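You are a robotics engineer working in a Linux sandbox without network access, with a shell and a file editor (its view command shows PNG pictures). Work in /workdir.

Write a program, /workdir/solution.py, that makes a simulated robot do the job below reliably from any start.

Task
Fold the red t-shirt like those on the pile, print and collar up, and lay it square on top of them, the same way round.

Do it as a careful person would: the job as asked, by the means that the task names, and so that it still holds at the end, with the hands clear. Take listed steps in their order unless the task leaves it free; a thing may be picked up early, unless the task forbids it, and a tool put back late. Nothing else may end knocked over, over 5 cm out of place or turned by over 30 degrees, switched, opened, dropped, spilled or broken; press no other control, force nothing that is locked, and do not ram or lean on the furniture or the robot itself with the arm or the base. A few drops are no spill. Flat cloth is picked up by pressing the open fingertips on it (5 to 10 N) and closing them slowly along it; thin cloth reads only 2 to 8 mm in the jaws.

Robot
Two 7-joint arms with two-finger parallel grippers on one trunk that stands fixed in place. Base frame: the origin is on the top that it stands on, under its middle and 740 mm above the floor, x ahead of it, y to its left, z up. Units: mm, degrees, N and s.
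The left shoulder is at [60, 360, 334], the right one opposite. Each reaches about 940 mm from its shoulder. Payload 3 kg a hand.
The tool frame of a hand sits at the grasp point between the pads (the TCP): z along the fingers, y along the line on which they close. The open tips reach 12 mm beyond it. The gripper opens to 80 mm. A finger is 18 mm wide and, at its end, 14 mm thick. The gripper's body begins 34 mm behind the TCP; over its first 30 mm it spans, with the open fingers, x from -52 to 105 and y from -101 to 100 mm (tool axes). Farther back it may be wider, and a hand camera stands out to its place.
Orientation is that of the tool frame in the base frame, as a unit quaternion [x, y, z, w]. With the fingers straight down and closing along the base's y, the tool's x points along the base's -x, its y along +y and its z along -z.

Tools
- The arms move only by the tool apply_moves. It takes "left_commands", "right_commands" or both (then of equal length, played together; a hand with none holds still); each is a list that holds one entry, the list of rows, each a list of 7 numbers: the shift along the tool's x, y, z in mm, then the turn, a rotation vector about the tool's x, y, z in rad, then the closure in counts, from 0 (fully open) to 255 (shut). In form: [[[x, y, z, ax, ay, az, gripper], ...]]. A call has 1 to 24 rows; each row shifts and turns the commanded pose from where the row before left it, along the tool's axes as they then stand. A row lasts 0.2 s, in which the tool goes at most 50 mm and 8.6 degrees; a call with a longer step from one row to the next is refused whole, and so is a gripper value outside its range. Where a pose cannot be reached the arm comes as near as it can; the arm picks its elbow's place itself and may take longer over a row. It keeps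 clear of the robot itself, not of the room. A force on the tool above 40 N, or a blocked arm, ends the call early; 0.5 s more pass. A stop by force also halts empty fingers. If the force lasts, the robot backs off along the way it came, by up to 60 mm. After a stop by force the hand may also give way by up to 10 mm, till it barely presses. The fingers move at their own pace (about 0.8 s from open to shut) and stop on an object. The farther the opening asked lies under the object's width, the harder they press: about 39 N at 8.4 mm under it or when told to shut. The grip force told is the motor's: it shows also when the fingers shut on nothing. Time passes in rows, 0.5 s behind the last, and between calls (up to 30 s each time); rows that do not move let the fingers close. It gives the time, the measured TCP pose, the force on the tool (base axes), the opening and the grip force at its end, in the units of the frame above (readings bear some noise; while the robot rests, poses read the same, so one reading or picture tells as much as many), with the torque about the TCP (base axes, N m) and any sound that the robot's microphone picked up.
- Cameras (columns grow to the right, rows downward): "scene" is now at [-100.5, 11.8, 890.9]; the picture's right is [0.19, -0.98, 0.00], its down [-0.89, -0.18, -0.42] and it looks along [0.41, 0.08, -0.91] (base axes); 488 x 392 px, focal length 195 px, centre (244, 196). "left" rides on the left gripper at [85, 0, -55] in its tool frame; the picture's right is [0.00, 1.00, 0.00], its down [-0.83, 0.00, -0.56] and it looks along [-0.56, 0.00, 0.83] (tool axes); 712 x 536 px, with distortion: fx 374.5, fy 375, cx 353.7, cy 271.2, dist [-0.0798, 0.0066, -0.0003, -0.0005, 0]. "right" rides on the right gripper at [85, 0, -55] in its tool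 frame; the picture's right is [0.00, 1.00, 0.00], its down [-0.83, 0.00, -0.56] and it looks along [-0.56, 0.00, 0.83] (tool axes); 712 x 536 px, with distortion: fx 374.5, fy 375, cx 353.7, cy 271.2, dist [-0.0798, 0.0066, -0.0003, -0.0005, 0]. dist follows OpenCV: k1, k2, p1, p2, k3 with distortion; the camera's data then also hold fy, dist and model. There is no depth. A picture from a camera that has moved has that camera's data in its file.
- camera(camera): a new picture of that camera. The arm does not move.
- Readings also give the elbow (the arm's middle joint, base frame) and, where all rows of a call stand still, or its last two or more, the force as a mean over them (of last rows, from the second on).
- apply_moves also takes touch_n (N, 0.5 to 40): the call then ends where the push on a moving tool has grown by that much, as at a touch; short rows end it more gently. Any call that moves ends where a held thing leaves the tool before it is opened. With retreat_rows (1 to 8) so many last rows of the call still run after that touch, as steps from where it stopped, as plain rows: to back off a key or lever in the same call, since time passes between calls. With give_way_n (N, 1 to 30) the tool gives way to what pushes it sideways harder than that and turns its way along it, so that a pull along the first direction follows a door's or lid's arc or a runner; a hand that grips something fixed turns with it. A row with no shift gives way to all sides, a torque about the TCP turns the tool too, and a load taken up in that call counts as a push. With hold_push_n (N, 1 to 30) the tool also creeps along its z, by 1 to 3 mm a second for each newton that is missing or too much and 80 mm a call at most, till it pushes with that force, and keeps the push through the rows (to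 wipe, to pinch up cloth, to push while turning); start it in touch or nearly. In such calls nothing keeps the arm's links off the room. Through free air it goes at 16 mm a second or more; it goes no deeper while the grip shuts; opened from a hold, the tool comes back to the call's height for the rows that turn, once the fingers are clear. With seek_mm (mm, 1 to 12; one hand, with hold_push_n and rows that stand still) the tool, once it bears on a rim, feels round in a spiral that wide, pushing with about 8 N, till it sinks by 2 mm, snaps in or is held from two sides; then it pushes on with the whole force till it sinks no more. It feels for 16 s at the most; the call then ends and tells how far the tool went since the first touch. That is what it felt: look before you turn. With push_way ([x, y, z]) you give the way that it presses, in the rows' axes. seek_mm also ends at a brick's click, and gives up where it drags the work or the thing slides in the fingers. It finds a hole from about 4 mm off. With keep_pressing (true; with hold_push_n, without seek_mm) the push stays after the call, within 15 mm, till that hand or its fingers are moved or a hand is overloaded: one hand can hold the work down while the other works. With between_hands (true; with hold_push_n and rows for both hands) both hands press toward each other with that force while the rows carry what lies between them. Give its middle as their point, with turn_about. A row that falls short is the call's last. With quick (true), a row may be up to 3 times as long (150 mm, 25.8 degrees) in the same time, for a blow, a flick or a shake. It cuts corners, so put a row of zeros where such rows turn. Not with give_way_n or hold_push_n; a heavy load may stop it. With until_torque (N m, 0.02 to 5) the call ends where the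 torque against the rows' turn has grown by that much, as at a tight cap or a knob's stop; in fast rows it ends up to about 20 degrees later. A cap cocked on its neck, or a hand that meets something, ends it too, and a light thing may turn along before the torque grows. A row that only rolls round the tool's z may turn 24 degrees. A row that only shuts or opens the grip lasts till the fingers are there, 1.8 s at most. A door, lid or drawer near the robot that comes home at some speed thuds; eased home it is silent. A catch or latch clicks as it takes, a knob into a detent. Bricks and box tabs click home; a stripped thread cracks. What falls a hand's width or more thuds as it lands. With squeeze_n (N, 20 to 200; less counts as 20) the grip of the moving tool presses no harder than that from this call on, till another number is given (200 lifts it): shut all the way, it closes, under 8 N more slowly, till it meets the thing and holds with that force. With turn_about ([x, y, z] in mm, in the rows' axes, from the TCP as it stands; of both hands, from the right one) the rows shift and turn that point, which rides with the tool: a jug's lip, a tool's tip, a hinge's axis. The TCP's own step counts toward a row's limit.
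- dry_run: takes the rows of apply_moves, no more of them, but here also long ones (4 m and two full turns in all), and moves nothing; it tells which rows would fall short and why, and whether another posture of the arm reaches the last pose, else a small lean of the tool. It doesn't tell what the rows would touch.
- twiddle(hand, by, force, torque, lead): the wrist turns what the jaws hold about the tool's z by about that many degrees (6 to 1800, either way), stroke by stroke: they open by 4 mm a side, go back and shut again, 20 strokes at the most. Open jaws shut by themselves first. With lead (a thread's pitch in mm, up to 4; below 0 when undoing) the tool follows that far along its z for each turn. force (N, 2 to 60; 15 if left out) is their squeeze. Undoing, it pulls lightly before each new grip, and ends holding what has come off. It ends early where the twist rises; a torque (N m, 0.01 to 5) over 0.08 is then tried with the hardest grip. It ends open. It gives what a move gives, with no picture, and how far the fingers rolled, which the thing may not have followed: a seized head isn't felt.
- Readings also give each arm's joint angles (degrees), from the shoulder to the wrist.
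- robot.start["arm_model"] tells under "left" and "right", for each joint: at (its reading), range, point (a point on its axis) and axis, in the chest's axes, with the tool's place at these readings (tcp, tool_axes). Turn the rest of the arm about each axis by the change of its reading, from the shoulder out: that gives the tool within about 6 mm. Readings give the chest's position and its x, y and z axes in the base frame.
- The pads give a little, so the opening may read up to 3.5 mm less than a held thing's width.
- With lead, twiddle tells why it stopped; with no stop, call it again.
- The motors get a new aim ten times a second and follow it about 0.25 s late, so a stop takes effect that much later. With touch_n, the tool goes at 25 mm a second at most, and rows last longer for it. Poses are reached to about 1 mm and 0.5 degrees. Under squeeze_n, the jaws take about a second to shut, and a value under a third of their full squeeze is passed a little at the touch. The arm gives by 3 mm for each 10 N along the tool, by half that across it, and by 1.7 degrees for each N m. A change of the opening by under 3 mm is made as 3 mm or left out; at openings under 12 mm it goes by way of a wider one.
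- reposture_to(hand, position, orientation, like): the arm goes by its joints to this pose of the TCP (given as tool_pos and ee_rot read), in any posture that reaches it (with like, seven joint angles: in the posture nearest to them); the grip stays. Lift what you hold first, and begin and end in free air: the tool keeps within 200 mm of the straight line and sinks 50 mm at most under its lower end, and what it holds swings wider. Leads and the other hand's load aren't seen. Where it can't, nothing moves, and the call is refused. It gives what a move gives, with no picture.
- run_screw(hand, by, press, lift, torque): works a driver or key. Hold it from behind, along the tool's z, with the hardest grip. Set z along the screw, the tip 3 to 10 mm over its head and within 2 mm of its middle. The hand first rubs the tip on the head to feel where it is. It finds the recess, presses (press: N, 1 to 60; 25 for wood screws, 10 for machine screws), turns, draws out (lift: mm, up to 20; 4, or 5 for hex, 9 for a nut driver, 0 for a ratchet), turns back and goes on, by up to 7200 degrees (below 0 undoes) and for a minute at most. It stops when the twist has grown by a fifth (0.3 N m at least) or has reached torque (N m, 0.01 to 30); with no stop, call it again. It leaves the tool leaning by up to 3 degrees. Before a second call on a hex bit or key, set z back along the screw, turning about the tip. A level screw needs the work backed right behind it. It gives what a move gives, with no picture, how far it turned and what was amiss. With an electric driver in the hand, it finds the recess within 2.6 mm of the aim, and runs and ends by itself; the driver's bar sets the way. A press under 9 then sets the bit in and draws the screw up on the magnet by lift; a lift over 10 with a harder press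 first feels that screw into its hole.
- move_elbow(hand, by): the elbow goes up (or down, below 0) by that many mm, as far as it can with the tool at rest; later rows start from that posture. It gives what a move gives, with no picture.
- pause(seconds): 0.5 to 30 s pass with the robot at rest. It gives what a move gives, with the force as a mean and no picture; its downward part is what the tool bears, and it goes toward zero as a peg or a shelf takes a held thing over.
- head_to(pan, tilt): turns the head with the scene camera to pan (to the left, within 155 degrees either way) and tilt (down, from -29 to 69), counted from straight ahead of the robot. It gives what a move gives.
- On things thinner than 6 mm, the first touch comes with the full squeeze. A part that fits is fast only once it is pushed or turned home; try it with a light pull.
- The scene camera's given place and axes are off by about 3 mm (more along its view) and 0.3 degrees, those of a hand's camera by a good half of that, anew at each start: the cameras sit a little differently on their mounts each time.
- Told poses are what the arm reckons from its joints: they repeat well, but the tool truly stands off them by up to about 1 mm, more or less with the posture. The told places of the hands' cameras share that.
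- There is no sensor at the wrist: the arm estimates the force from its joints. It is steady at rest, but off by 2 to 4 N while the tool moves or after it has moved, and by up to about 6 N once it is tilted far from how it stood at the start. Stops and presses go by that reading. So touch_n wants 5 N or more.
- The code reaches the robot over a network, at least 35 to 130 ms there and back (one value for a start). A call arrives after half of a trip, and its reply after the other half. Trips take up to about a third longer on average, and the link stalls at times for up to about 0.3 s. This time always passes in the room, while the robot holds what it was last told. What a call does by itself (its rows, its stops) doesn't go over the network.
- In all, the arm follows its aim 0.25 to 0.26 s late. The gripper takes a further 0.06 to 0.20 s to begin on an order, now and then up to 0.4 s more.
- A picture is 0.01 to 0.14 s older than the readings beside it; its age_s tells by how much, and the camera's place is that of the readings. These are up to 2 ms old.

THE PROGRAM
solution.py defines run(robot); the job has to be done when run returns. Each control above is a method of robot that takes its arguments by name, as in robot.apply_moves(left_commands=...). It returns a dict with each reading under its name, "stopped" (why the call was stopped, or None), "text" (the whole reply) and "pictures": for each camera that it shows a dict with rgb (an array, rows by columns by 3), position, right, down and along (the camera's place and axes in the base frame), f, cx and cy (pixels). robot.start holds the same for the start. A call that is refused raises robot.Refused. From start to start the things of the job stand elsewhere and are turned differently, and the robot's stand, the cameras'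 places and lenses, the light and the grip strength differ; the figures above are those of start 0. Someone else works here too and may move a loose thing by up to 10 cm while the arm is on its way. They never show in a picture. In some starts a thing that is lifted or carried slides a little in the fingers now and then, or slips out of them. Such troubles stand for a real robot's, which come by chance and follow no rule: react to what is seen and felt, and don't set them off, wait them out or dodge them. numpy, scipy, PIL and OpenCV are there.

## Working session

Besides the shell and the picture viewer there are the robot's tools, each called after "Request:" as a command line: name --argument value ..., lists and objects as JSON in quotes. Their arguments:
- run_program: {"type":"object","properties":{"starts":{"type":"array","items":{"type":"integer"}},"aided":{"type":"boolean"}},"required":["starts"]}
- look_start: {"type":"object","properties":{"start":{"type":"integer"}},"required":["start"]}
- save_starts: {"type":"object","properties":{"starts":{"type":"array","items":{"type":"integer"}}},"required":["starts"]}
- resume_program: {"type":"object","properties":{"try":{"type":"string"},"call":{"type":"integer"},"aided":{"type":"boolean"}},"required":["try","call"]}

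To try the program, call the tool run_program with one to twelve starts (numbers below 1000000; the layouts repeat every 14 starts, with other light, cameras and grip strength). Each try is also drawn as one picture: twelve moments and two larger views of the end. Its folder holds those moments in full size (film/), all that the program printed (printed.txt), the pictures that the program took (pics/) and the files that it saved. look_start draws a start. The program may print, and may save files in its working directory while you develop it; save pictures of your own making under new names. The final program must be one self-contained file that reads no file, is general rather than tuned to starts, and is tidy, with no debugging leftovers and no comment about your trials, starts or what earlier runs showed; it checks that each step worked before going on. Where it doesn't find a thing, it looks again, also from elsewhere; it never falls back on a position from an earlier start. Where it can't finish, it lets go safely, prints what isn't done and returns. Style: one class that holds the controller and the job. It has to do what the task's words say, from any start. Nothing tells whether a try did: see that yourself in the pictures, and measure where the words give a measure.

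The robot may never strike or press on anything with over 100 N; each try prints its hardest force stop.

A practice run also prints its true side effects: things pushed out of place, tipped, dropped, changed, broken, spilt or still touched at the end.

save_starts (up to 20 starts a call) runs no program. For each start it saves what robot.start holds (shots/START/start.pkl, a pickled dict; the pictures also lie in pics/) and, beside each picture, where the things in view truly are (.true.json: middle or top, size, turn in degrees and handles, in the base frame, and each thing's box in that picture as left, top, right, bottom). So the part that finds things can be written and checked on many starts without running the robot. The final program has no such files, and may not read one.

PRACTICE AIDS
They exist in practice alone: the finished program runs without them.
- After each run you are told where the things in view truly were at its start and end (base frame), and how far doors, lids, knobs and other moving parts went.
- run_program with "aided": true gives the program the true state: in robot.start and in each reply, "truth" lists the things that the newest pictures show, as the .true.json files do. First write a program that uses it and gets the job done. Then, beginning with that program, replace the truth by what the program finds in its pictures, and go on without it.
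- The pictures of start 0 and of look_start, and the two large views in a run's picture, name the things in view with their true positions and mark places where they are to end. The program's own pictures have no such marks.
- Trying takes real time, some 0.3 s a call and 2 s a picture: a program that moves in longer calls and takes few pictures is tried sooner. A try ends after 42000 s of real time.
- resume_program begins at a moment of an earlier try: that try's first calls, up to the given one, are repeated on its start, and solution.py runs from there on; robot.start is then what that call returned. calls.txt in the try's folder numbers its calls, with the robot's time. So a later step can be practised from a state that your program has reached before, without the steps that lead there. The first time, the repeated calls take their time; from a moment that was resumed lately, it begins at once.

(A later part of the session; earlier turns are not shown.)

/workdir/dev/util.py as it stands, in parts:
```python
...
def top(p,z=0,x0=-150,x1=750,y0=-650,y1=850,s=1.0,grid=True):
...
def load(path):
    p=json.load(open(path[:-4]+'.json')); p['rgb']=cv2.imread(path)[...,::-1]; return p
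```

View /tmp/e.png

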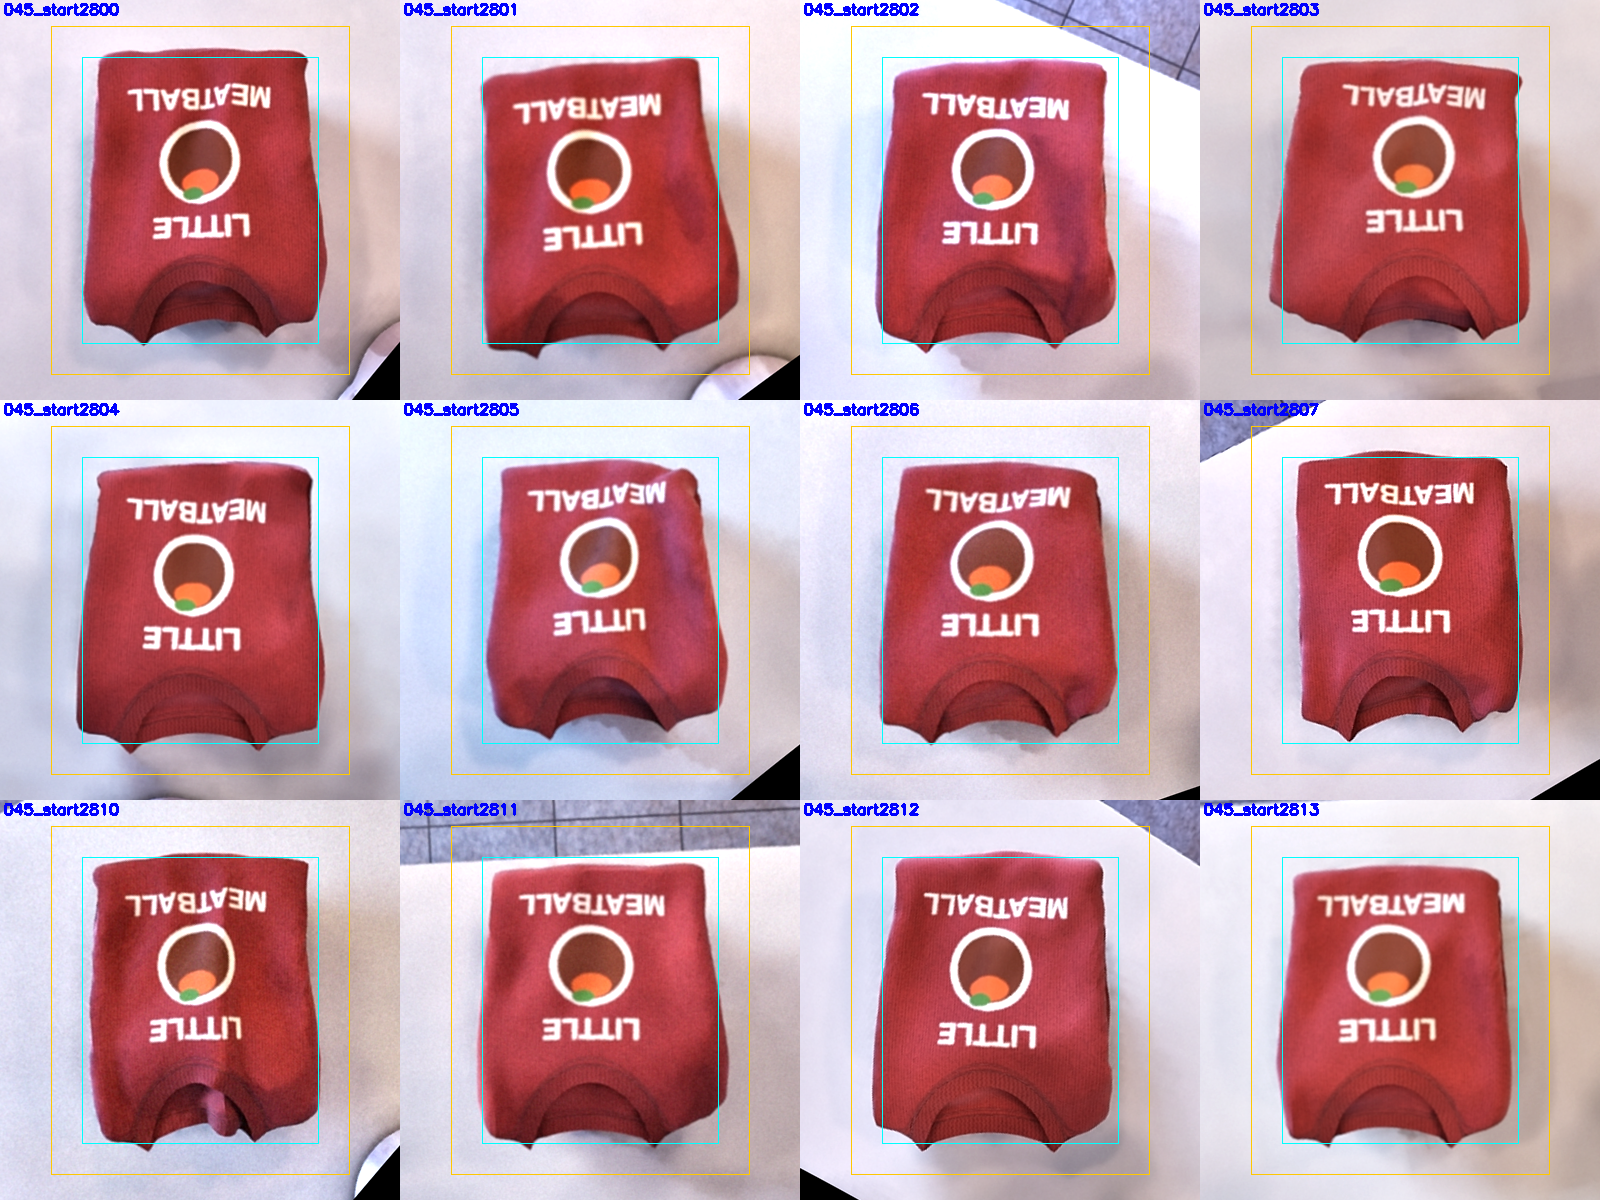

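```bash
cd /workdir && cat solution.py | sed -n 1,360p
```

```text
"""Folds a red t-shirt like those on a pile and lays it square on top of them.

The shirt stays print up throughout. Both hands pinch it on a fold line, lift it till the
part beyond the line hangs free and lower it on a slant, so that this part lands underneath.
That is done for the right side, for the left side and, onto the pile, for the lower half.
After each step the shirt is looked at again, and what is seen decides on the next step.

A frame is (x, y, yaw in degrees) on the table; its first axis runs from collar to hem and its
second to the left of that. A pose is (position, rotation) of a hand. Lengths are in mm.
"""
import cv2
import numpy as np
from scipy import ndimage
from scipy.optimize import least_squares
from scipy.spatial import cKDTree
from scipy.spatial.transform import Rotation

# The robot
HANDS = ("left", "right")
SIDE = {"left": 1, "right": -1}
SHOULDER = {hand: np.array([60.0, 360.0 * SIDE[hand], 334.0]) for hand in HANDS}
CAMERA = np.array([85.0, 0.0, -55.0])   # place of a hand's camera in the tool frame
GAZE = 25                               # degrees from the fingers to the middle of its free view
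FINGER_LINE = 0.26                      # the fingers show below this line (in focal lengths)
TIPS = 12                               # the fingertips reach this far beyond the TCP
HAND_LENGTH = 207                       # from the TCP to the last joint
WRIST_OFFSET = 88
ARM_REACH = 709                         # from the shoulder to the wrist
BODY = np.array([[30, 100, -34], [-30, 100, -34], [30, -100, -34], [-30, -100, -34],
                 [105, 35, -34], [105, -35, -34]])    # lowest corners of a gripper's body
ELBOW_UP = [25, 0, 0, 130, 0, 60, -160]               # joint angles of a posture clear of the room
UP = np.array([0.0, 0.0, 1.0])
CORNER = np.array([162.0, -170.0])      # the left hand goes no nearer to the trunk or the right arm

# The folds
SIDE_MARGIN = {-1: (-6, -1), 1: (-7, -7)}   # pinches beyond the pile's width, at shoulder and hem
BEND = 15                                   # length of cloth that goes into the last bend
GRIP_ACROSS = 35                            # side by side, the hands are this far from the middle
GRIP_SPLAY = 23                             # and lean apart by so many degrees as they pinch,
CARRY_SPLAY = 27                            # and by so many as they carry
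LAY_END = (-11, 4)                          # where they let go, from the middle of the pile's edge
LAY_TURN = 1.2                              # degrees by which the cloth lands askew of the hands

# Seeing
CELL = 1.5
MAP = np.array([-100.0, -600.0]) + CELL * np.moveaxis(np.indices((600, 970), dtype=np.float32), 0, -1)
RED = 0.18
PRINT_MATCH = 0.45

TOLERANCE = 25
MOST_STEPS = 9
STEPS = ("fold the right side under", "fold the left side under",
         "fold the lower half under", "lay it square on the pile")


def axes(yaw):
    """The two level axes of a frame, as rows."""
    cos, sin = np.cos(np.radians(yaw)), np.sin(np.radians(yaw))
    return np.array([[cos, sin], [-sin, cos]])


def to_base(frame, points):
    return np.asarray(points) @ axes(frame[2]) + frame[:2]


def to_frame(frame, points):
    return (np.asarray(points) - frame[:2]) @ axes(frame[2]).T


def frame_at(frame, point):
    """The same frame with its origin at this point of it."""
    return np.append(to_base(frame, point), frame[2])


def spot(frame, along, across, height):
    return np.append(to_base(frame, [along, across]), height)


def lattice(size):
    """The cells of a map of this size around the origin."""
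    shape = np.round(np.asarray(size) / CELL).astype(int)
    return CELL * (np.moveaxis(np.indices(shape), 0, -1) - (shape - 1) / 2)


def wrap(angle):
    return (angle + 180) % 360 - 180


def fingers_down(yaw, tilt=0.0, roll=0.0):
    """At yaw 0 the camera is on the robot's side; tilt swings the fingers toward the camera."""
    return Rotation.from_euler("ZYX", [yaw, 180 + tilt, roll], degrees=True)


def about_up(yaw):
    return Rotation.from_euler("z", yaw, degrees=True)


def split_turn(hand, turn):
    """A hand's rotation as a yaw, counted within its wrist's range, and the lean that is left."""
    _, _, z, w = (turn * fingers_down(0).inv()).as_quat()
    yaw = wrap(2 * np.degrees(np.arctan2(z, w)) + 90 * SIDE[hand]) - 90 * SIDE[hand]
    return yaw, about_up(-yaw) * turn


class ShirtFolder:
    def __init__(self, robot):
        self.robot = robot
        self.state = robot.start
        self.gap = {hand: self.state[hand + "_finger_gap"] for hand in HANDS}
        self.rest = None        # while the hands are on cloth: the poses in which to let go of it
        self.steps_done = 0
        self.shirt = None       # frame at the middle of the hem
        self.shirt_patch = None
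        self.outline = None     # of the flat shirt, in its frame
        self.design = None      # map of the print
        self.design_at = None   # the print's middle in the shirt's frame
        self.pile = None        # frame at the middle of the pile's top
        self.pile_patch = None
        self.pile_size = None
        self.pile_top = 50      # a guess till it is measured
        self.pile_design_at = None

    # ------------------------------------------------------------------ moving

    def pose(self, hand):
        return (np.array(self.state[hand + "_tool_pos"], float),
                Rotation.from_quat(self.state[hand + "_ee_rot"]))

    def poses(self, hands=HANDS):
        return {hand: self.pose(hand) for hand in hands}

    @staticmethod
    def shifted(poses, shift):
        return {hand: (place + shift, turn) for hand, (place, turn) in poses.items()}

    def rows(self, hand, poses, gaps):
        rows = []
        for (place, turn), (goal, goal_turn), gap in zip([self.pose(hand)] + poses, poses, gaps):
            rows.append(turn.inv().apply(goal - place).tolist()
                        + (turn.inv() * goal_turn).as_rotvec().tolist()
                        + [float(np.clip(255 * (1 - gap / 80), 0, 255))])
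        return rows

    def plan(self, stops, step, least_rows):
        """Cuts the straight ways through the stops, each {hand: pose}, into poses a row apart."""
        way = [self.poses(stops[0])]
        for stop in stops:
            legs, count = {}, least_rows
            for hand, (goal, goal_turn) in stop.items():
                place, turn = way[-1][hand]
                yaw, lean = split_turn(hand, turn)
                goal_yaw, goal_lean = split_turn(hand, goal_turn)
                swing = (lean.inv() * goal_lean).as_rotvec()
                legs[hand] = place, goal - place, yaw, goal_yaw - yaw, lean, swing
                angle = np.hypot(goal_yaw - yaw, np.degrees(np.linalg.norm(swing)))
                count = int(np.ceil(max(count, np.linalg.norm(goal - place) / step, angle / 7.8)))
            for part in np.arange(1, count + 1) / count:
                way.append({hand: (place + part * shift,
                                   about_up(yaw + part * spin) * lean * Rotation.from_rotvec(part * swing))
                            for hand, (place, shift, yaw, spin, lean, swing) in legs.items()})
        return way[1:]

    def travel(self, *stops, step=45, least_rows=1, gap=None, tries=3, **options):
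        """Moves the hands through the stops, while their fingers go evenly to the gap."""
        way = self.plan(stops, step, least_rows)
        commands = {}
        for hand in way[0]:
            gaps = np.linspace(self.gap[hand], self.gap[hand] if gap is None else gap, len(way) + 1)[1:25]
            commands[hand + "_commands"] = [self.rows(hand, [poses[hand] for poses in way[:24]], gaps)]
            self.gap[hand] = gaps[-1]
        self.state = self.robot.apply_moves(**commands, **options)
        reason, left_over = self.state["stopped"], way[24:]
        if reason:
            # The arms may stall as they avoid each other; they then go on from where they are.
            if "other arm" not in reason or tries == 1:
                raise RuntimeError(reason)
            nearest = np.argmin([sum(np.linalg.norm(place - self.pose(hand)[0])
                                     for hand, (place, _) in poses.items()) for poses in way])
            left_over, tries = way[nearest + 1:] or way[-1:], tries - 1
        if left_over:
            self.travel(*left_over, step=step, gap=gap, tries=tries, **options)

    def raise_elbows(self):
        """Undoes any drift of the elbows toward the wall or the other arm; the hands stay."""
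        for hand in HANDS:
            try:
                self.state = self.robot.reposture_to(hand=hand, position=self.state[hand + "_tool_pos"],
                                                     orientation=self.state[hand + "_ee_rot"], like=ELBOW_UP)
            except self.robot.Refused as refusal:
                print(f"The {hand} arm keeps its posture: {refusal}")

    def press_on(self, poses):
        """Comes down gently to the poses, which are on the cloth, and presses the fingertips on it."""
        self.rest = self.shifted(poses, 10 * UP)
        self.travel(*[self.shifted(poses, height * UP) for height in (35, 20, 10, 5, 3, 2, 1, 0)])
        self.travel(self.poses(), least_rows=2, hold_push_n=7)

    def approach(self, poses, gap):
        """Goes over the poses, and makes sure that the shirt still lies as it was seen."""
        self.travel(self.shifted(poses, 55 * UP), gap=gap)
        if self.has_moved(self.picture("scene"), self.shirt_patch, 15, self.pile_patch):
            raise RuntimeError("the shirt was moved")

    def pinch(self, poses, gap, shift=0.0):
        self.approach(poses, gap)
        self.press_on(poses)
        pressed = self.poses()
        try:
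            self.travel(self.shifted(pressed, shift), least_rows=5, gap=0, hold_push_n=7)
            self.check_hold()
        except RuntimeError:
            # Opened while they still press, the fingers spread the cloth flat again.
            self.travel(pressed, least_rows=5, gap=gap + 10, hold_push_n=7)
            raise

    def check_hold(self):
        for hand in HANDS:
            if self.state[hand + "_finger_gap"] < 1.0:
                raise RuntimeError(f"the {hand} hand holds no cloth")

    def let_go(self, away=None):
        """Opens the fingers and takes them off the cloth: to these poses, or else back and up."""
        self.travel(self.poses(), gap=max(33, *self.gap.values()))
        self.rest = away or {hand: (place + 40 * UP - turn.apply(30 * UP), turn)
                             for hand, (place, turn) in self.poses().items()}
        self.travel(self.rest, step=28)
        self.rest = None

    def put_down(self):
        """After a setback: lowers what the hands still hold and lets go of it."""
        if self.rest:
            self.travel(self.rest, step=20)
            self.let_go()

    @staticmethod
    def side_by_side(hand, frame, along, height, roll, splay, twist=0.0, across=GRIP_ACROSS):
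        """Pose with the fingertips at this place, closing along the frame, the camera outward.

        Roll points the fingers toward the collar, and splay leans the hand away from the other.
        """
        turn = (Rotation.from_euler("ZY", [frame[2] + twist, roll], degrees=True)
                * fingers_down(-90 * SIDE[hand], -splay))
        return spot(frame, along, SIDE[hand] * across, height) - turn.apply(TIPS * UP), turn

    @staticmethod
    def excess(hand, place, turn):
        """By how much a pose overstretches the arm and comes too near the left shoulder."""
        fingers = turn.apply(UP)
        flange = place - HAND_LENGTH * fingers
        inward = np.cross(fingers, np.cross(SHOULDER[hand] - flange, fingers))
        wrist = flange + WRIST_OFFSET * inward / np.linalg.norm(inward)
        parts = np.vstack([place + turn.apply([[0, 100, -50], [0, -100, -50], [105, 0, -60]]), wrist])
        room = np.linalg.norm((parts - SHOULDER["left"])[:, :2], axis=1)
        return np.maximum(0, np.append(np.linalg.norm(wrist - SHOULDER[hand]) - ARM_REACH,
                                       np.array([110, 110, 100, 180]) - room))

    def within_reach(self, hand, frame, along, height, roll):
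        """Like side_by_side, but leaning the hand as the arm's reach and the pile under it demand."""
        def pose_for(change):
            return self.side_by_side(hand, frame, along + 0.15 * change[1],
                                     *(change + [height, roll, CARRY_SPLAY, 0]))

        def cost(change):
            place, turn = pose_for(change)
            body = place + turn.apply(BODY)
            floor = np.where(to_frame(frame, body[:, :2])[:, 0] < along - 50, self.pile_top + 35, 12)
            return np.concatenate([change / [8, 25, 10, 15], self.excess(hand, place, turn) / 2,
                                   np.maximum(0, floor - body[:, 2]) / 2])

        return pose_for(least_squares(cost, np.ones(4), bounds=([0, -90, 0, -30], [20, 20, 25, 10])).x)

    @staticmethod
    def view_pose(target, yaw, slant, distance):
        """Pose of a hand whose camera has the target in the middle of its free view."""
        turn = fingers_down(yaw, GAZE - slant)
        gaze = np.array([-np.sin(np.radians(GAZE)), 0, np.cos(np.radians(GAZE))])
        return target - turn.apply(distance * gaze + CAMERA), turn

    # ------------------------------------------------------------------ seeing

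    def picture(self, camera):
        return dict(self.robot.camera(camera=camera)["pictures"][camera], camera=camera)

    @staticmethod
    def redness(picture, points, height):
        """How red the picture is at these places of a level plane; NaN where it doesn't show them."""
        red, green, blue = np.moveaxis(np.asarray(picture["rgb"], np.float32), -1, 0)
        score = (red - green - 1.5 * np.maximum(green - blue, 0)) / (red + green + 20)
        camera_axes = np.array([picture["right"], picture["down"], picture["along"]]).T
        seen = points @ camera_axes[:2] + (height * UP - picture["position"]) @ camera_axes
        depth = np.maximum(seen[..., 2], 1.0)
        x, y = np.clip(seen[..., 0] / depth, -3, 3), np.clip(seen[..., 1] / depth, -3, 3)
        if picture.get("dist") is not None:
            k1, k2, p1, p2, k3 = picture["dist"]
            r2 = x * x + y * y
            gain = 1 + r2 * (k1 + r2 * (k2 + r2 * k3))
            x, y = (x * gain + 2 * p1 * x * y + p2 * (r2 + 2 * x * x),
                    y * gain + p1 * (r2 + 2 * y * y) + 2 * p2 * x * y)
        column = picture["cx"] + picture["f"] * x
        row = picture["cy"] + picture.get("fy", picture["f"]) * y
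        values = cv2.remap(score, column.astype(np.float32), row.astype(np.float32),
                           cv2.INTER_LINEAR, borderValue=np.nan)
        if picture["camera"] in HANDS:
            values[y > FINGER_LINE] = np.nan
        return values

    @staticmethod
    def patches(redness):
        """The red patches on a map of the table, the largest first."""
        red = redness > RED
        solid = ndimage.binary_fill_holes(ndimage.binary_closing(red, iterations=2))
        labels, count = ndimage.label(ndimage.binary_opening(solid, iterations=3))
        areas = np.bincount(labels.ravel()) * CELL ** 2
        unseen = ndimage.binary_dilation(np.isnan(redness), iterations=2)
        found = []
        for label in range(1, count + 1):
            if areas[label] > 5000:
                mask = labels == label
                found.append({"mask": mask,
                              "area": areas[label],
                              "centre": MAP[mask].mean(0),
                              "outline": MAP[mask & ~ndimage.binary_erosion(mask)],
                              "print": MAP[ndimage.binary_erosion(mask, iterations=2) & ~red],
                              "whole": not (mask & unseen).any()})
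        return sorted(found, key=lambda patch: -patch["area"])

    def patch_near(self, redness, place):
        found = [patch for patch in self.patches(redness)
                 if np.linalg.norm(patch["centre"] - place) < 250]
        return min(found, key=lambda patch: np.linalg.norm(patch["centre"] - place), default=None)

    def has_moved(self, picture, patch, height, other):
        """Whether the picture shows red cloth next to where this patch was, the other one aside."""
        cloth = np.minimum(self.redness(picture, MAP, 0), self.redness(picture, MAP, height)) > RED
        to_patch, to_other = (CELL * ndimage.distance_transform_edt(~known["mask"])
                              for known in (patch, other))
        astray = cloth & (to_patch > 20) & (to_patch < 100) & (to_other > 50)
        return astray.sum() * CELL ** 2 > 600

    def find_print(self, picture, near, height, about_yaw=0, spread=48):
        """The frame at the middle of the print that lies near a place; None if none shows."""
        cells = lattice(CELL * np.array(self.design.shape) + 240)
        margin = (np.array(cells.shape[:2]) - self.design.shape) / 2
        wanted = ndimage.gaussian_laplace(self.design, 2)
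        energy = np.sum(wanted ** 2)

        def match(yaw):
            frame = np.append(near, wrap(yaw))
            seen = np.nan_to_num(self.redness(picture, to_base(frame, cells), height))
            seen = ndimage.gaussian_laplace(np.clip(seen, 0, 2 * RED), 2)
            contrast = cv2.matchTemplate(seen ** 2, np.ones_like(wanted), cv2.TM_CCORR) / energy
            contrast = np.sqrt(np.maximum(contrast, 0.05))      # so that a blank area can't match
            scores = cv2.matchTemplate(seen, wanted, cv2.TM_CCORR) / energy / contrast
            best = np.unravel_index(scores.argmax(), scores.shape)
            return scores[best], frame_at(frame, CELL * (best - margin))

        rough = max(about_yaw + np.arange(-spread, spread + 1, 6), key=lambda yaw: match(yaw)[0])
        score, design = max(map(match, rough + np.arange(-3, 3.1, 0.5)), key=lambda found: found[0])
        return design if score > PRINT_MATCH else None
```

```bash
cd /workdir && cat solution.py | sed -n 360,700p
```

```text
    def look_down(self, place, aside=0):
        """A picture by the left hand from straight above a place, or from that far beside it."""
        x, y = place - SHOULDER["left"][:2]
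        frame = np.append(place, np.degrees(np.arctan2(y, x)))
        self.travel({"left": self.view_pose(spot(frame, 0, aside, self.pile_top), frame[2], 0, 380)}, gap=80)
        return self.picture("left")

    def find_things(self):
        """Finds roughly where the shirt and the pile are: the two largest red patches."""
        for head in (None, (15, 65), (45, 60), (-20, 60)):
            if head:
                self.state = self.robot.head_to(pan=head[0], tilt=head[1])
            found = self.patches(self.redness(self.picture("scene"), MAP, self.pile_top / 2))
            if found:
                self.shirt_patch = found[0]
            if len(found) > 1:
                self.pile_patch = found[1]
                return
        if self.shirt_patch is None:
            raise RuntimeError("no red shirt was found")
        for place in SHOULDER["left"][:2] + [[300, 0], [250, 250]]:
            for patch in self.patches(self.redness(self.look_down(place), MAP, self.pile_top / 2)):
                if not (patch["mask"] & self.shirt_patch["mask"]).any():
                    self.pile_patch = patch
                    return
        raise RuntimeError("no pile was found")

    def see_shirt(self):
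        """Looks at the shirt on the table from beyond its hem, till all of it is in the picture."""
        middle = self.shirt_patch["centre"]
        for ahead in (375, 375, 335, 415):
            self.travel({"left": (np.array([430, max(middle[1] + 300, 200), 260]), fingers_down(-180)),
                         "right": self.view_pose(np.array([ahead, middle[1], 0]), 180, GAZE, 560)})
            self.raise_elbows()
            picture = self.picture("right")
            patch = self.patch_near(self.redness(picture, MAP, 3), middle)
            if patch and patch["whole"] and abs(patch["centre"][1] - middle[1]) < 50:
                self.shirt_patch = patch
                return picture
            if patch:
                middle = patch["centre"]
        raise RuntimeError("the shirt could not be seen whole")

    def learn_shirt(self):
        """Notes the flat shirt's outline and print, in the frame that its symmetry gives."""
        picture = self.see_shirt()
        patch = self.shirt_patch
        outline, tree = patch["outline"], cKDTree(patch["outline"])

        def frame_of(guess):
            return frame_at(np.append(patch["centre"], guess[0]), [0, guess[1]])

        def asymmetry(guess):
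            frame = frame_of(guess)
            return tree.query(to_base(frame, to_frame(frame, outline[::3]) * [1, -1]))[0]

        rough = min(range(-90, 90, 3), key=lambda yaw: asymmetry([yaw, 0]).mean())
        middle = frame_of(least_squares(asymmetry, [rough + 0.5, 0.5], loss="cauchy", f_scale=3).x)
        along, across = to_frame(middle, outline).T
        if along[np.abs(across).argmax()] > 0 or abs(middle[2]) > 45 or len(patch["print"]) < 100:
            raise RuntimeError("the shirt doesn't lie print up with its collar toward the robot")
        self.shirt = frame_at(middle, [np.median(along[(along > 0) & (np.abs(across) < 120)]), 0])
        self.outline = to_frame(self.shirt, outline)
        low, high = np.percentile(to_frame(self.shirt, patch["print"]), [1, 99], axis=0)
        self.design_at = (low + high) / 2
        cells = to_base(self.shirt, self.design_at + lattice(high - low + 6))
        self.design = np.clip(self.redness(picture, cells, 3), 0, 2 * RED)

    def locate_shirt(self):
        """Finds the shirt's frame anew, and how many of its sides lie folded under."""
        half = self.pile_size[1] / 2
        shapes = [np.clip(self.outline, [-np.inf, low], [np.inf, high])
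                  for low, high in ((-np.inf, np.inf), (-half, np.inf), (-half, half))]
        for _ in range(2):
            picture = self.see_shirt()
            design = self.find_print(picture, self.shirt_patch["centre"], 6)
            if design is None:
                continue
            guess = frame_at(design, -self.design_at)
            seen = to_frame(guess, self.shirt_patch["outline"])
            misfits = [max(np.percentile(cKDTree(one).query(other)[0], 98)
                           for one, other in ((seen, shape), (shape, seen))) for shape in shapes]
            if min(misfits) < 40:
                break
        else:
            raise RuntimeError("the shirt lies crumpled")
        self.steps_done = int(np.argmin(misfits))
        if self.steps_done == 2:
            self.shirt = self.strip_frame(picture, guess)
        else:
            flat = self.outline[self.outline[:, 1] > (60 if self.steps_done else -np.inf)]
            tree = cKDTree(self.shirt_patch["outline"])
            self.shirt = least_squares(lambda frame: tree.query(to_base(frame, flat))[0], guess,
                                       loss="cauchy", f_scale=3).x

    def strip_frame(self, picture, guess):
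        """The frame of the shirt with both sides folded, midway between its long edges."""
        patch = self.patch_near(self.redness(picture, MAP, 8), self.shirt_patch["centre"])
        along, across = to_frame(guess, patch["outline"]).T
        body = (along > along.min() + 45) & (along < along.max() - 45)
        edges = [np.polyfit(along[edge], across[edge], 1)
                 for edge in (body & (across > 0), body & (across < 0))]
        slope, offset = np.mean(edges, axis=0)
        hem = np.median(along[(along > along.mean()) & (np.abs(across) < 60)])
        return frame_at(guess, [hem, offset + slope * hem]) + [0, 0, np.degrees(slope)]

    def see_pile(self):
        """Two pictures from above, each with all of the pile in it."""
        pictures = []
        for _ in range(6):
            picture = self.look_down(self.pile_patch["centre"], 70 if pictures else -70)
            patch = self.patch_near(self.redness(picture, MAP, self.pile_top), self.pile_patch["centre"])
            if patch is None:
                self.find_things()
                continue
            self.pile_patch = patch
            if patch["whole"]:
                pictures.append(picture)
            if len(pictures) == 2:
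                return pictures
        raise RuntimeError("the pile could not be seen whole")

    def measure_pile(self):
        """Takes the pile's height, size and place from two views, and its way round from the print."""
        for _ in range(2):
            pictures = self.see_pile()
            centre = self.pile_patch["centre"]
            middle = centre + lattice([110, 110])
            top = max(range(5, 160), key=lambda height: np.corrcoef(
                [np.nan_to_num(self.redness(picture, middle, height)).ravel() for picture in pictures])[0, 1])
            design = self.find_print(pictures[1], centre, top, spread=180)
            if design is not None:
                break
        else:
            raise RuntimeError("no print shows on the pile")
        rim = np.minimum(*[self.redness(picture, MAP, top - 8) for picture in pictures])
        self.pile_top, self.pile_patch = top, self.patch_near(rim, centre)
        outline = to_frame(design, self.pile_patch["outline"])
        self.pile_size = np.ptp(outline, axis=0)
        self.pile_design_at = -(outline.min(0) + outline.max(0)) / 2
        self.pile = frame_at(design, -self.pile_design_at)

    def follow_pile(self):
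        """With the hands full: finds the pile anew from the head if it has been moved."""
        picture = self.picture("scene")
        if self.has_moved(picture, self.pile_patch, self.pile_top, self.shirt_patch):
            near = to_base(self.pile, self.pile_design_at)
            design = self.find_print(picture, near, self.pile_top, self.pile[2])
            if design is not None:
                self.pile = frame_at(design, -self.pile_design_at)

    # ------------------------------------------------------------------ the job

    def fold_line(self, side):
        """The pinches of a side fold in the shirt's frame: at the shoulder and at the hem."""
        at_shoulder, at_hem = self.pile_size[1] / 2 + np.array(SIDE_MARGIN[side])
        shoulder = self.outline[np.abs(np.abs(self.outline[:, 1]) - at_shoulder) < 3, 0].min()
        return {"left": np.array([shoulder + 20, side * at_shoulder]),
                "right": np.array([-25, side * at_hem])}

    def work_place(self):
        """The shirt's frame with its fold lines in reach and room to fold it, clear of the pile."""
        pile = cKDTree(self.pile_patch["outline"])
        for room in range(75, 0, -3):
            frame = np.append(CORNER + [0, room] - self.fold_line(-1)["left"], 0)
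            if pile.query(to_base(frame, self.outline))[0].min() > 28:
                break
        return frame

    def expect_shirt_at(self, frame, across=0):
        self.shirt_patch["centre"] = to_base(frame, [self.outline[:, 0].mean(), across])

    def slide_to(self, goal):
        """Slides the flat shirt over the table under the fingertips of both hands."""
        def hands_at(frame, height):
            return {hand: (spot(frame, part * self.outline[:, 0].min(), 0, height),
                           fingers_down(frame[2] + 180))
                    for hand, part in zip(HANDS, (0.7, 0.11))}

        self.approach(hands_at(self.shirt, TIPS + 2), 80)
        self.press_on(hands_at(self.shirt, TIPS + 2))
        pressed = np.mean([self.pose(hand)[0][2] for hand in HANDS])
        self.rest = hands_at(goal, pressed + 10)
        self.travel(*[hands_at(frame, pressed) for frame in np.linspace(self.shirt, goal, 4)[1:]],
                    step=10, hold_push_n=7)
        self.let_go()
        self.expect_shirt_at(goal)

    def fold_side(self, side):
        """Lifts the fold line till the sleeve hangs free, and lays it down outward over the sleeve."""
        line = self.fold_line(side)
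        sleeve = np.abs(self.outline[:, 1]).max() - abs(line["left"][1])

        def hands_at(frame, inward, height, shoulder_roll=0, hem_roll=0):
            return {hand: (spot(frame, *(line[hand] - [0, side * inward]), height),
                           fingers_down(frame[2] + 180, 0, -side * roll))
                    for hand, roll in zip(HANDS, (shoulder_roll, hem_roll))}

        if side < 0:
            goal, crest = np.append(CORNER - line["left"], 0), (sleeve + 13, sleeve + 13)
        else:
            goal, crest = self.shirt, (sleeve - 6, sleeve + 2)
        self.pinch(hands_at(self.shirt, 0, TIPS + 2), 40, np.append(-side * 18 * axes(self.shirt[2])[1], 0))
        self.travel(hands_at(self.shirt, 75, 90), hands_at(goal, *crest), step=20)
        self.check_hold()
        self.rest = hands_at(goal, 0, 24, 10, 18)
        self.travel(hands_at(goal, 88, 90, 8, 30), hands_at(goal, 28, 42, 10, 30), self.rest, step=20)
        self.let_go(hands_at(goal, 0, 80))
        self.expect_shirt_at(goal, 30 if side < 0 else 0)

    def lift_by_middle(self):
        """Pinches the folded strip side by side where its last fold goes, and lets both halves hang."""
        fold = self.outline[:, 0].min() + self.pile_size[0] + BEND

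        def hands_at(along, height, splay, across=GRIP_ACROSS):
            return {hand: self.side_by_side(hand, self.shirt, along, height, 0, splay, across=across)
                    for hand in HANDS}

        self.travel(hands_at(fold + 60, 190, GRIP_SPLAY, 150))
        self.pinch(hands_at(fold, 7, GRIP_SPLAY), 48)
        self.travel(hands_at(fold, 90, GRIP_SPLAY + 2), hands_at(fold + 40, 250, CARRY_SPLAY), step=20)
        self.check_hold()

    def lay_on_pile(self):
        """Sets the hanging collar end down on the pile's and draws the rest out over the pile."""
        def hands_at(frame, along, height, roll):
            return {hand: self.within_reach(hand, frame, along, self.pile_top + height, roll)
                    for hand in HANDS}

        end = frame_at(self.pile, [self.pile_size[0] / 2 + LAY_END[0], LAY_END[1]]) + [0, 0, LAY_TURN]
        hanging = self.pile_size[0] - 27
        first = frame_at(end, [-hanging, 0])
        here = np.append((self.pose("left")[0] + self.pose("right")[0])[:2] / 2, self.shirt[2])
        beside = np.array([max(first[0], 330), first[1] - 90, first[2]])
        self.travel(*[hands_at(here + part * (beside - here), 0, hanging + 50, 55 * min(1, 1.5 * part))
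                      for part in np.linspace(0, 1, 7)[1:]],
                    *[hands_at(frame, 0, hanging + 45, 60) for frame in np.linspace(beside, first, 4)[1:]],
                    step=28)
        self.check_hold()
        slant = np.linspace([-hanging, hanging + 10, 60], [-25, 38, 45], 7)
        self.rest, self.steps_done = hands_at(end, 0, 28, 45), 3
        self.travel(*[hands_at(end, *stop) for stop in slant], self.rest, step=15)
        self.let_go()

    def pat_fold(self):
        """Takes the right hand away, and presses the last fold flat with the left."""
        self.travel({"right": (np.array([420, 80, 260]), fingers_down(90))}, gap=80)
        self.travel(self.shifted(self.poses(["left"]), 60 * UP), gap=80)
        turn = fingers_down(self.pile[2], 18)

        def hand_at(across, height):
            tips = spot(self.pile, self.pile_size[0] / 2 - 26, across, self.pile_top + height)
            return {"left": (tips - turn.apply(TIPS * UP), turn)}

        self.travel(hand_at(28, 150))
        for across in (28, -28):
            self.rest = hand_at(across, 70)
            self.travel(self.rest, hand_at(across, 45))
            self.travel(hand_at(across, 22), step=6)
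            self.travel(hand_at(across, 22), least_rows=2, hold_push_n=3)
            self.travel(self.rest, step=25)
        self.rest = None

    def inspect(self):
        """Checks from above that the shirt lies like the one under it."""
        picture = self.look_down(self.pile[:2])
        design = self.find_print(picture, self.pile[:2], self.pile_top + 30, self.pile[2])
        patch = self.patch_near(self.redness(picture, MAP, self.pile_top + 15), self.pile[:2])
        if design is None or patch is None:
            raise RuntimeError("the print doesn't show smooth on top")
        offset = np.abs(to_frame(self.pile, design[:2]) - self.pile_design_at).max()
        overhang = (np.abs(to_frame(self.pile, patch["outline"])) - self.pile_size / 2).max()
        turned = abs(wrap(design[2] - self.pile[2]))
        result = f"{offset:.0f} mm and {turned:.0f} degrees off the pile, with {overhang:.0f} mm overhang"
        if max(offset, overhang) > TOLERANCE or turned > 10:
            raise RuntimeError(f"the shirt lies {result}")
        print(f"Done: the folded shirt lies {result}.")

    def next_step(self):
        """Does what the shirt needs next, as it was last seen."""
        if self.steps_done == 2:
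            self.measure_pile()
            self.lift_by_middle()
            self.follow_pile()
            self.lay_on_pile()
        elif self.steps_done == 1:
            self.fold_side(1)
        else:
            place = self.work_place()
            if np.abs(to_base(place, self.outline) - to_base(self.shirt, self.outline)).max() > 15:
                self.slide_to(place)
            else:
                self.fold_side(-1)

    def attempt(self, step):
        try:
            step()
        except RuntimeError as setback:
            print(f"Setback: {setback}.")
            self.put_down()

    def fold_and_stack(self):
        self.find_things()
        self.learn_shirt()
        self.measure_pile()
        for _ in range(MOST_STEPS):
            self.locate_shirt()
            self.attempt(self.next_step)
            if self.steps_done == 3:
                self.attempt(self.pat_fold)
                self.inspect()
                return
        raise RuntimeError("there were too many setbacks")

    def run(self):
        try:
            self.fold_and_stack()
        except (RuntimeError, self.robot.Refused) as trouble:
            print(f"Not done: {', '.join(STEPS[self.steps_done:])}. Reason: {trouble}.")
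            try:
                self.put_down()
            except (RuntimeError, self.robot.Refused):
                self.robot.apply_moves(**{hand + "_commands": [[[0] * 7] * 4] for hand in HANDS})


def run(robot):
    ShirtFolder(robot).run()
```

```bash
cd /workdir && ls; ls -d */045* 2>/dev/null | head -20; cat dev/ev.py | head -60
```

```text
dev
pics
runs
shots
solution.py
start0
runs/045_start2800
runs/045_start2801
runs/045_start2802
runs/045_start2803
runs/045_start2804
runs/045_start2805
runs/045_start2806
runs/045_start2807
runs/045_start2810
runs/045_start2811
runs/045_start2812
runs/045_start2813
import sys,glob,re,ast; sys.path.insert(0,'dev')
from util import *
from main import to_frame,to_base,axes
PILES=[(288,529,-14),(304,461,-13),(403,420,24),(315,447,8),(292,472,32),(324,521,-8),(371,461,-3),(376,391,-26),(337,457,-8),(364,357,9),(327,459,-29),(438,259,-3),(367,382,33),(383,417,-3)]
ims=[]
import os; K=int(os.environ.get('K',1))
def S(a): return str(np.round(a).astype(int).tolist()).replace(', ',',')
for d in [d for a in sys.argv[1:] for d in sorted(glob.glob(f'runs/{a}*'),key=lambda d:int(d.split('start')[1]))]:
    n=int(d.split('start')[1]); fr=np.array(PILES[n%14],float); L=open(d+'/printed.txt').read().splitlines()
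    T=[ast.literal_eval(l[l.index('{'):]) for l in L if l.startswith('   truth')]
    sh=[t for t in T if t['name']=='red t-shirt']; pl=[t for t in T if t['name']!='red t-shirt' and t['centre'][2]>45]
    if pl: fr=np.array([*pl[-1]['centre'][:2],pl[-1]['yaw']-90.])
    if sh:
        t=sh[-K]; c=np.array(t['corners'],float); c[:,:2]=to_frame(fr,c[:,:2])
        print(d[5:],'corners',S(c),'hem',S(to_frame(fr,np.array(t['own_corners'])[:2,:2])),'neck',S(to_frame(fr,t['neck'][:2])),'mid',S(to_frame(fr,t['centre'][:2])),'top',t['top_z'],t['lies_open'])
    fs=sorted(glob.glob(d+'/pics/*left.png'))
    if not fs: continue
    p=load(fs[-K]); k=1.25; N=400
    g=(N/2-np.moveaxis(np.indices((N,N)),0,-1))/k; P=to_base(fr,g)
    uv=project(p,np.dstack([P,np.full((N,N),76.)])).astype(np.float32)
    im=cv2.remap(np.ascontiguousarray(p['rgb'][...,::-1]),uv[...,0],uv[...,1],cv2.INTER_CUBIC)
    im=np.clip(im*(190/np.percentile(im[150:250,150:250,2],60)),0,255).astype(np.uint8)
    for m,col in ((0,(255,255,0)),(25,(0,200,255))):
        cv2.rectangle(im,(round(N/2-k*(94.5+m)),round(N/2-k*(114.5+m))),(round(N/2+k*(94.5+m)),round(N/2+k*(114.5+m))),col,1)
    cv2.putText(im,d[5:],(3,14),0,.5,(255,0,0),2); ims.append(im)
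cols=min(4,len(ims))
while len(ims)%cols: ims.append(ims[0]*0)
cv2.imwrite('/tmp/e.png',np.vstack([np.hstack(ims[i:i+cols]) for i in range(0,len(ims),cols)]))
```

```bash
cd /workdir && ls runs/045_start2810 runs/045_start2810/film runs/045_start2810/pics; cat runs/045_start2810/printed.txt; cat dev/util.py
```

```text
runs/045_start2810:
calls.txt
film
film.png
pics
printed.txt
solution.py

runs/045_start2810/film:
00_0s.png
01_6s.png
02_29s.png
03_35s.png
04_51s.png
05_63s.png
06_76s.png
07_87s.png
08_106s.png
09_115s.png
10_137s.png
11_149s.png

runs/045_start2810/pics:
000_left.json
000_left.png
000_right.json
000_right.png
000_scene.json
000_scene.png
001_scene.json
001_scene.png
006_right.json
006_right.png
010_left.json
010_left.png
012_left.json
012_left.png
018_right.json
018_right.png
021_scene.json
021_scene.png
032_right.json
032_right.png
034_scene.json
034_scene.png
048_right.json
048_right.png
051_scene.json
051_scene.png
064_right.json
064_right.png
069_left.json
069_left.png
071_left.json
071_left.png
075_scene.json
075_scene.png
081_scene.json
081_scene.png
103_left.json
103_left.png
Done: the folded shirt lies 8 mm and 0 degrees off the pile, with 9 mm overhang.
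import numpy as np, cv2, pickle, json
def project(p, P):
    d=np.asarray(P,float)-np.asarray(p['position'])
    z=d@np.asarray(p['along']); x=d@np.asarray(p['right'])/z; y=d@np.asarray(p['down'])/z
    if p.get('dist') is not None:
        k1,k2,p1,p2,k3=p['dist']; r=x*x+y*y; k=1+k1*r+k2*r*r+k3*r**3
        x,y=x*k+2*p1*x*y+p2*(r+2*x*x), y*k+p1*(r+2*y*y)+2*p2*x*y
    u=p['cx']+p['f']*x; v=p['cy']+p.get('fy',p['f'])*y
    u=np.where(z>1,u,-1e4)
    return np.stack([u,v],-1)
def top(p,z=0,x0=-150,x1=750,y0=-650,y1=850,s=1.0,grid=True):
    xs=np.arange(x1,x0,-s); ys=np.arange(y1,y0,-s)
    X,Y=np.meshgrid(xs,ys,indexing='ij')
    uv=project(p,np.stack([X,Y,X*0+z],-1)).astype(np.float32)
    im=cv2.remap(np.ascontiguousarray(p['rgb'][...,::-1]),uv[...,0],uv[...,1],cv2.INTER_CUBIC)
    if grid:
        o=im.copy()
        for x in range(-100,800,100):
            r=int((x1-x)/s); cv2.line(o,(0,r),(im.shape[1],r),(255,255,0),1); cv2.putText(im,str(x),(2,r-2),0,.4,(255,0,0),1)
        for y in range(-600,900,100):
            c=int((y1-y)/s); cv2.line(o,(c,0),(c,im.shape[0]),(255,255,0),1); cv2.putText(im,str(y),(c+2,12),0,.4,(255,0,0),1)
        im=cv2.addWeighted(im,.7,o,.3,0)
    return im
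def load(path):
    p=json.load(open(path[:-4]+'.json')); p['rgb']=cv2.imread(path)[...,::-1]; return p
```

View /workdir/runs/045_start2810/film.png

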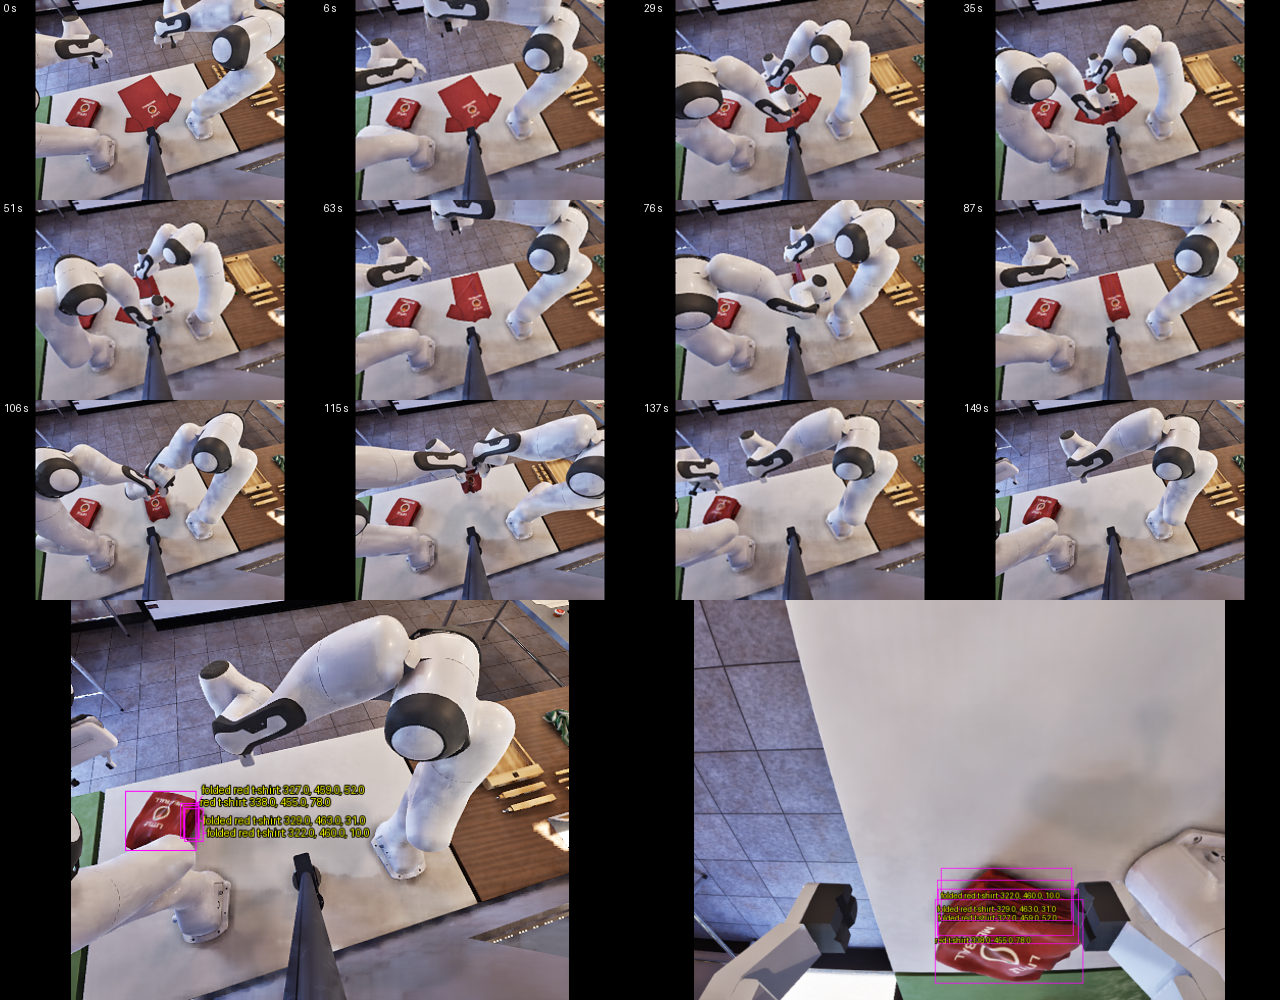

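View /workdir/runs/045_start2801/film.png

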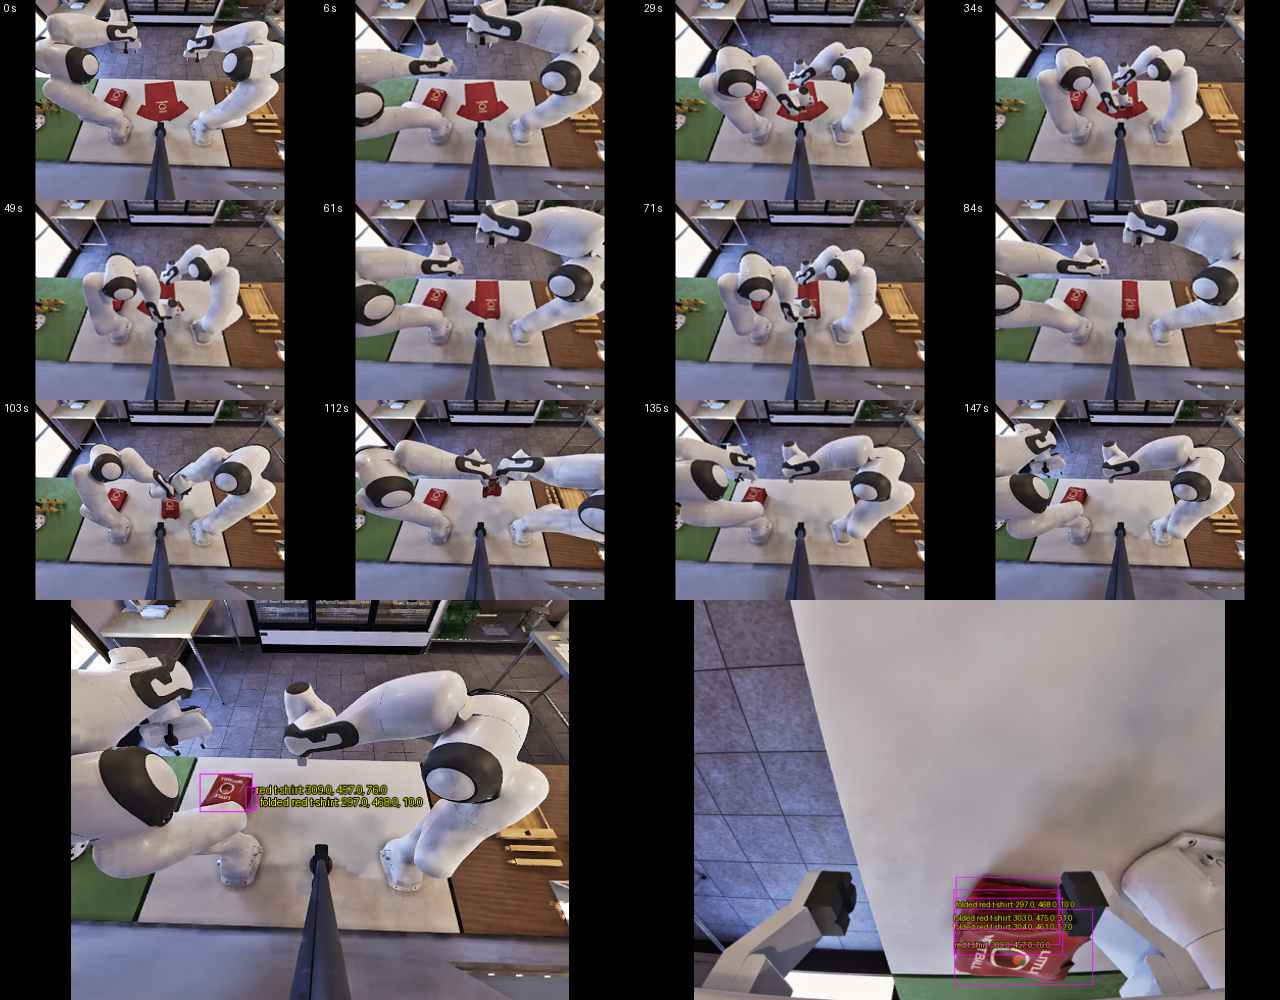

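```bash
cd /workdir && cat > /tmp/v.py <<'E'
import sys,glob; sys.path.insert(0,'dev')
from util import *
rows=[]
for n in sys.argv[1:]:
    d=glob.glob(f'runs/*_start{n}')[-1]
    fs=sorted(glob.glob(d+'/pics/*right.png'))[-2:]
    ims=[top(load(f),8,90,400,-280,180,0.9,False) for f in fs]
    l=cv2.imread(sorted(glob.glob(d+'/pics/*left.png'))[-1])[30:375,150:560]
    ims.append(l[:ims[0].shape[0]])
    rows.append(np.hstack(ims))
cv2.imwrite('/tmp/v.png',np.clip(np.vstack(rows)*1.25,0,255))
E
python3 /tmp/v.py 2810 2803 2801
```

```text
[ WARN:0@0.241] global loadsave.cpp:1063 imwrite_ Unsupported depth image for selected encoder is fallbacked to CV_8U.
```

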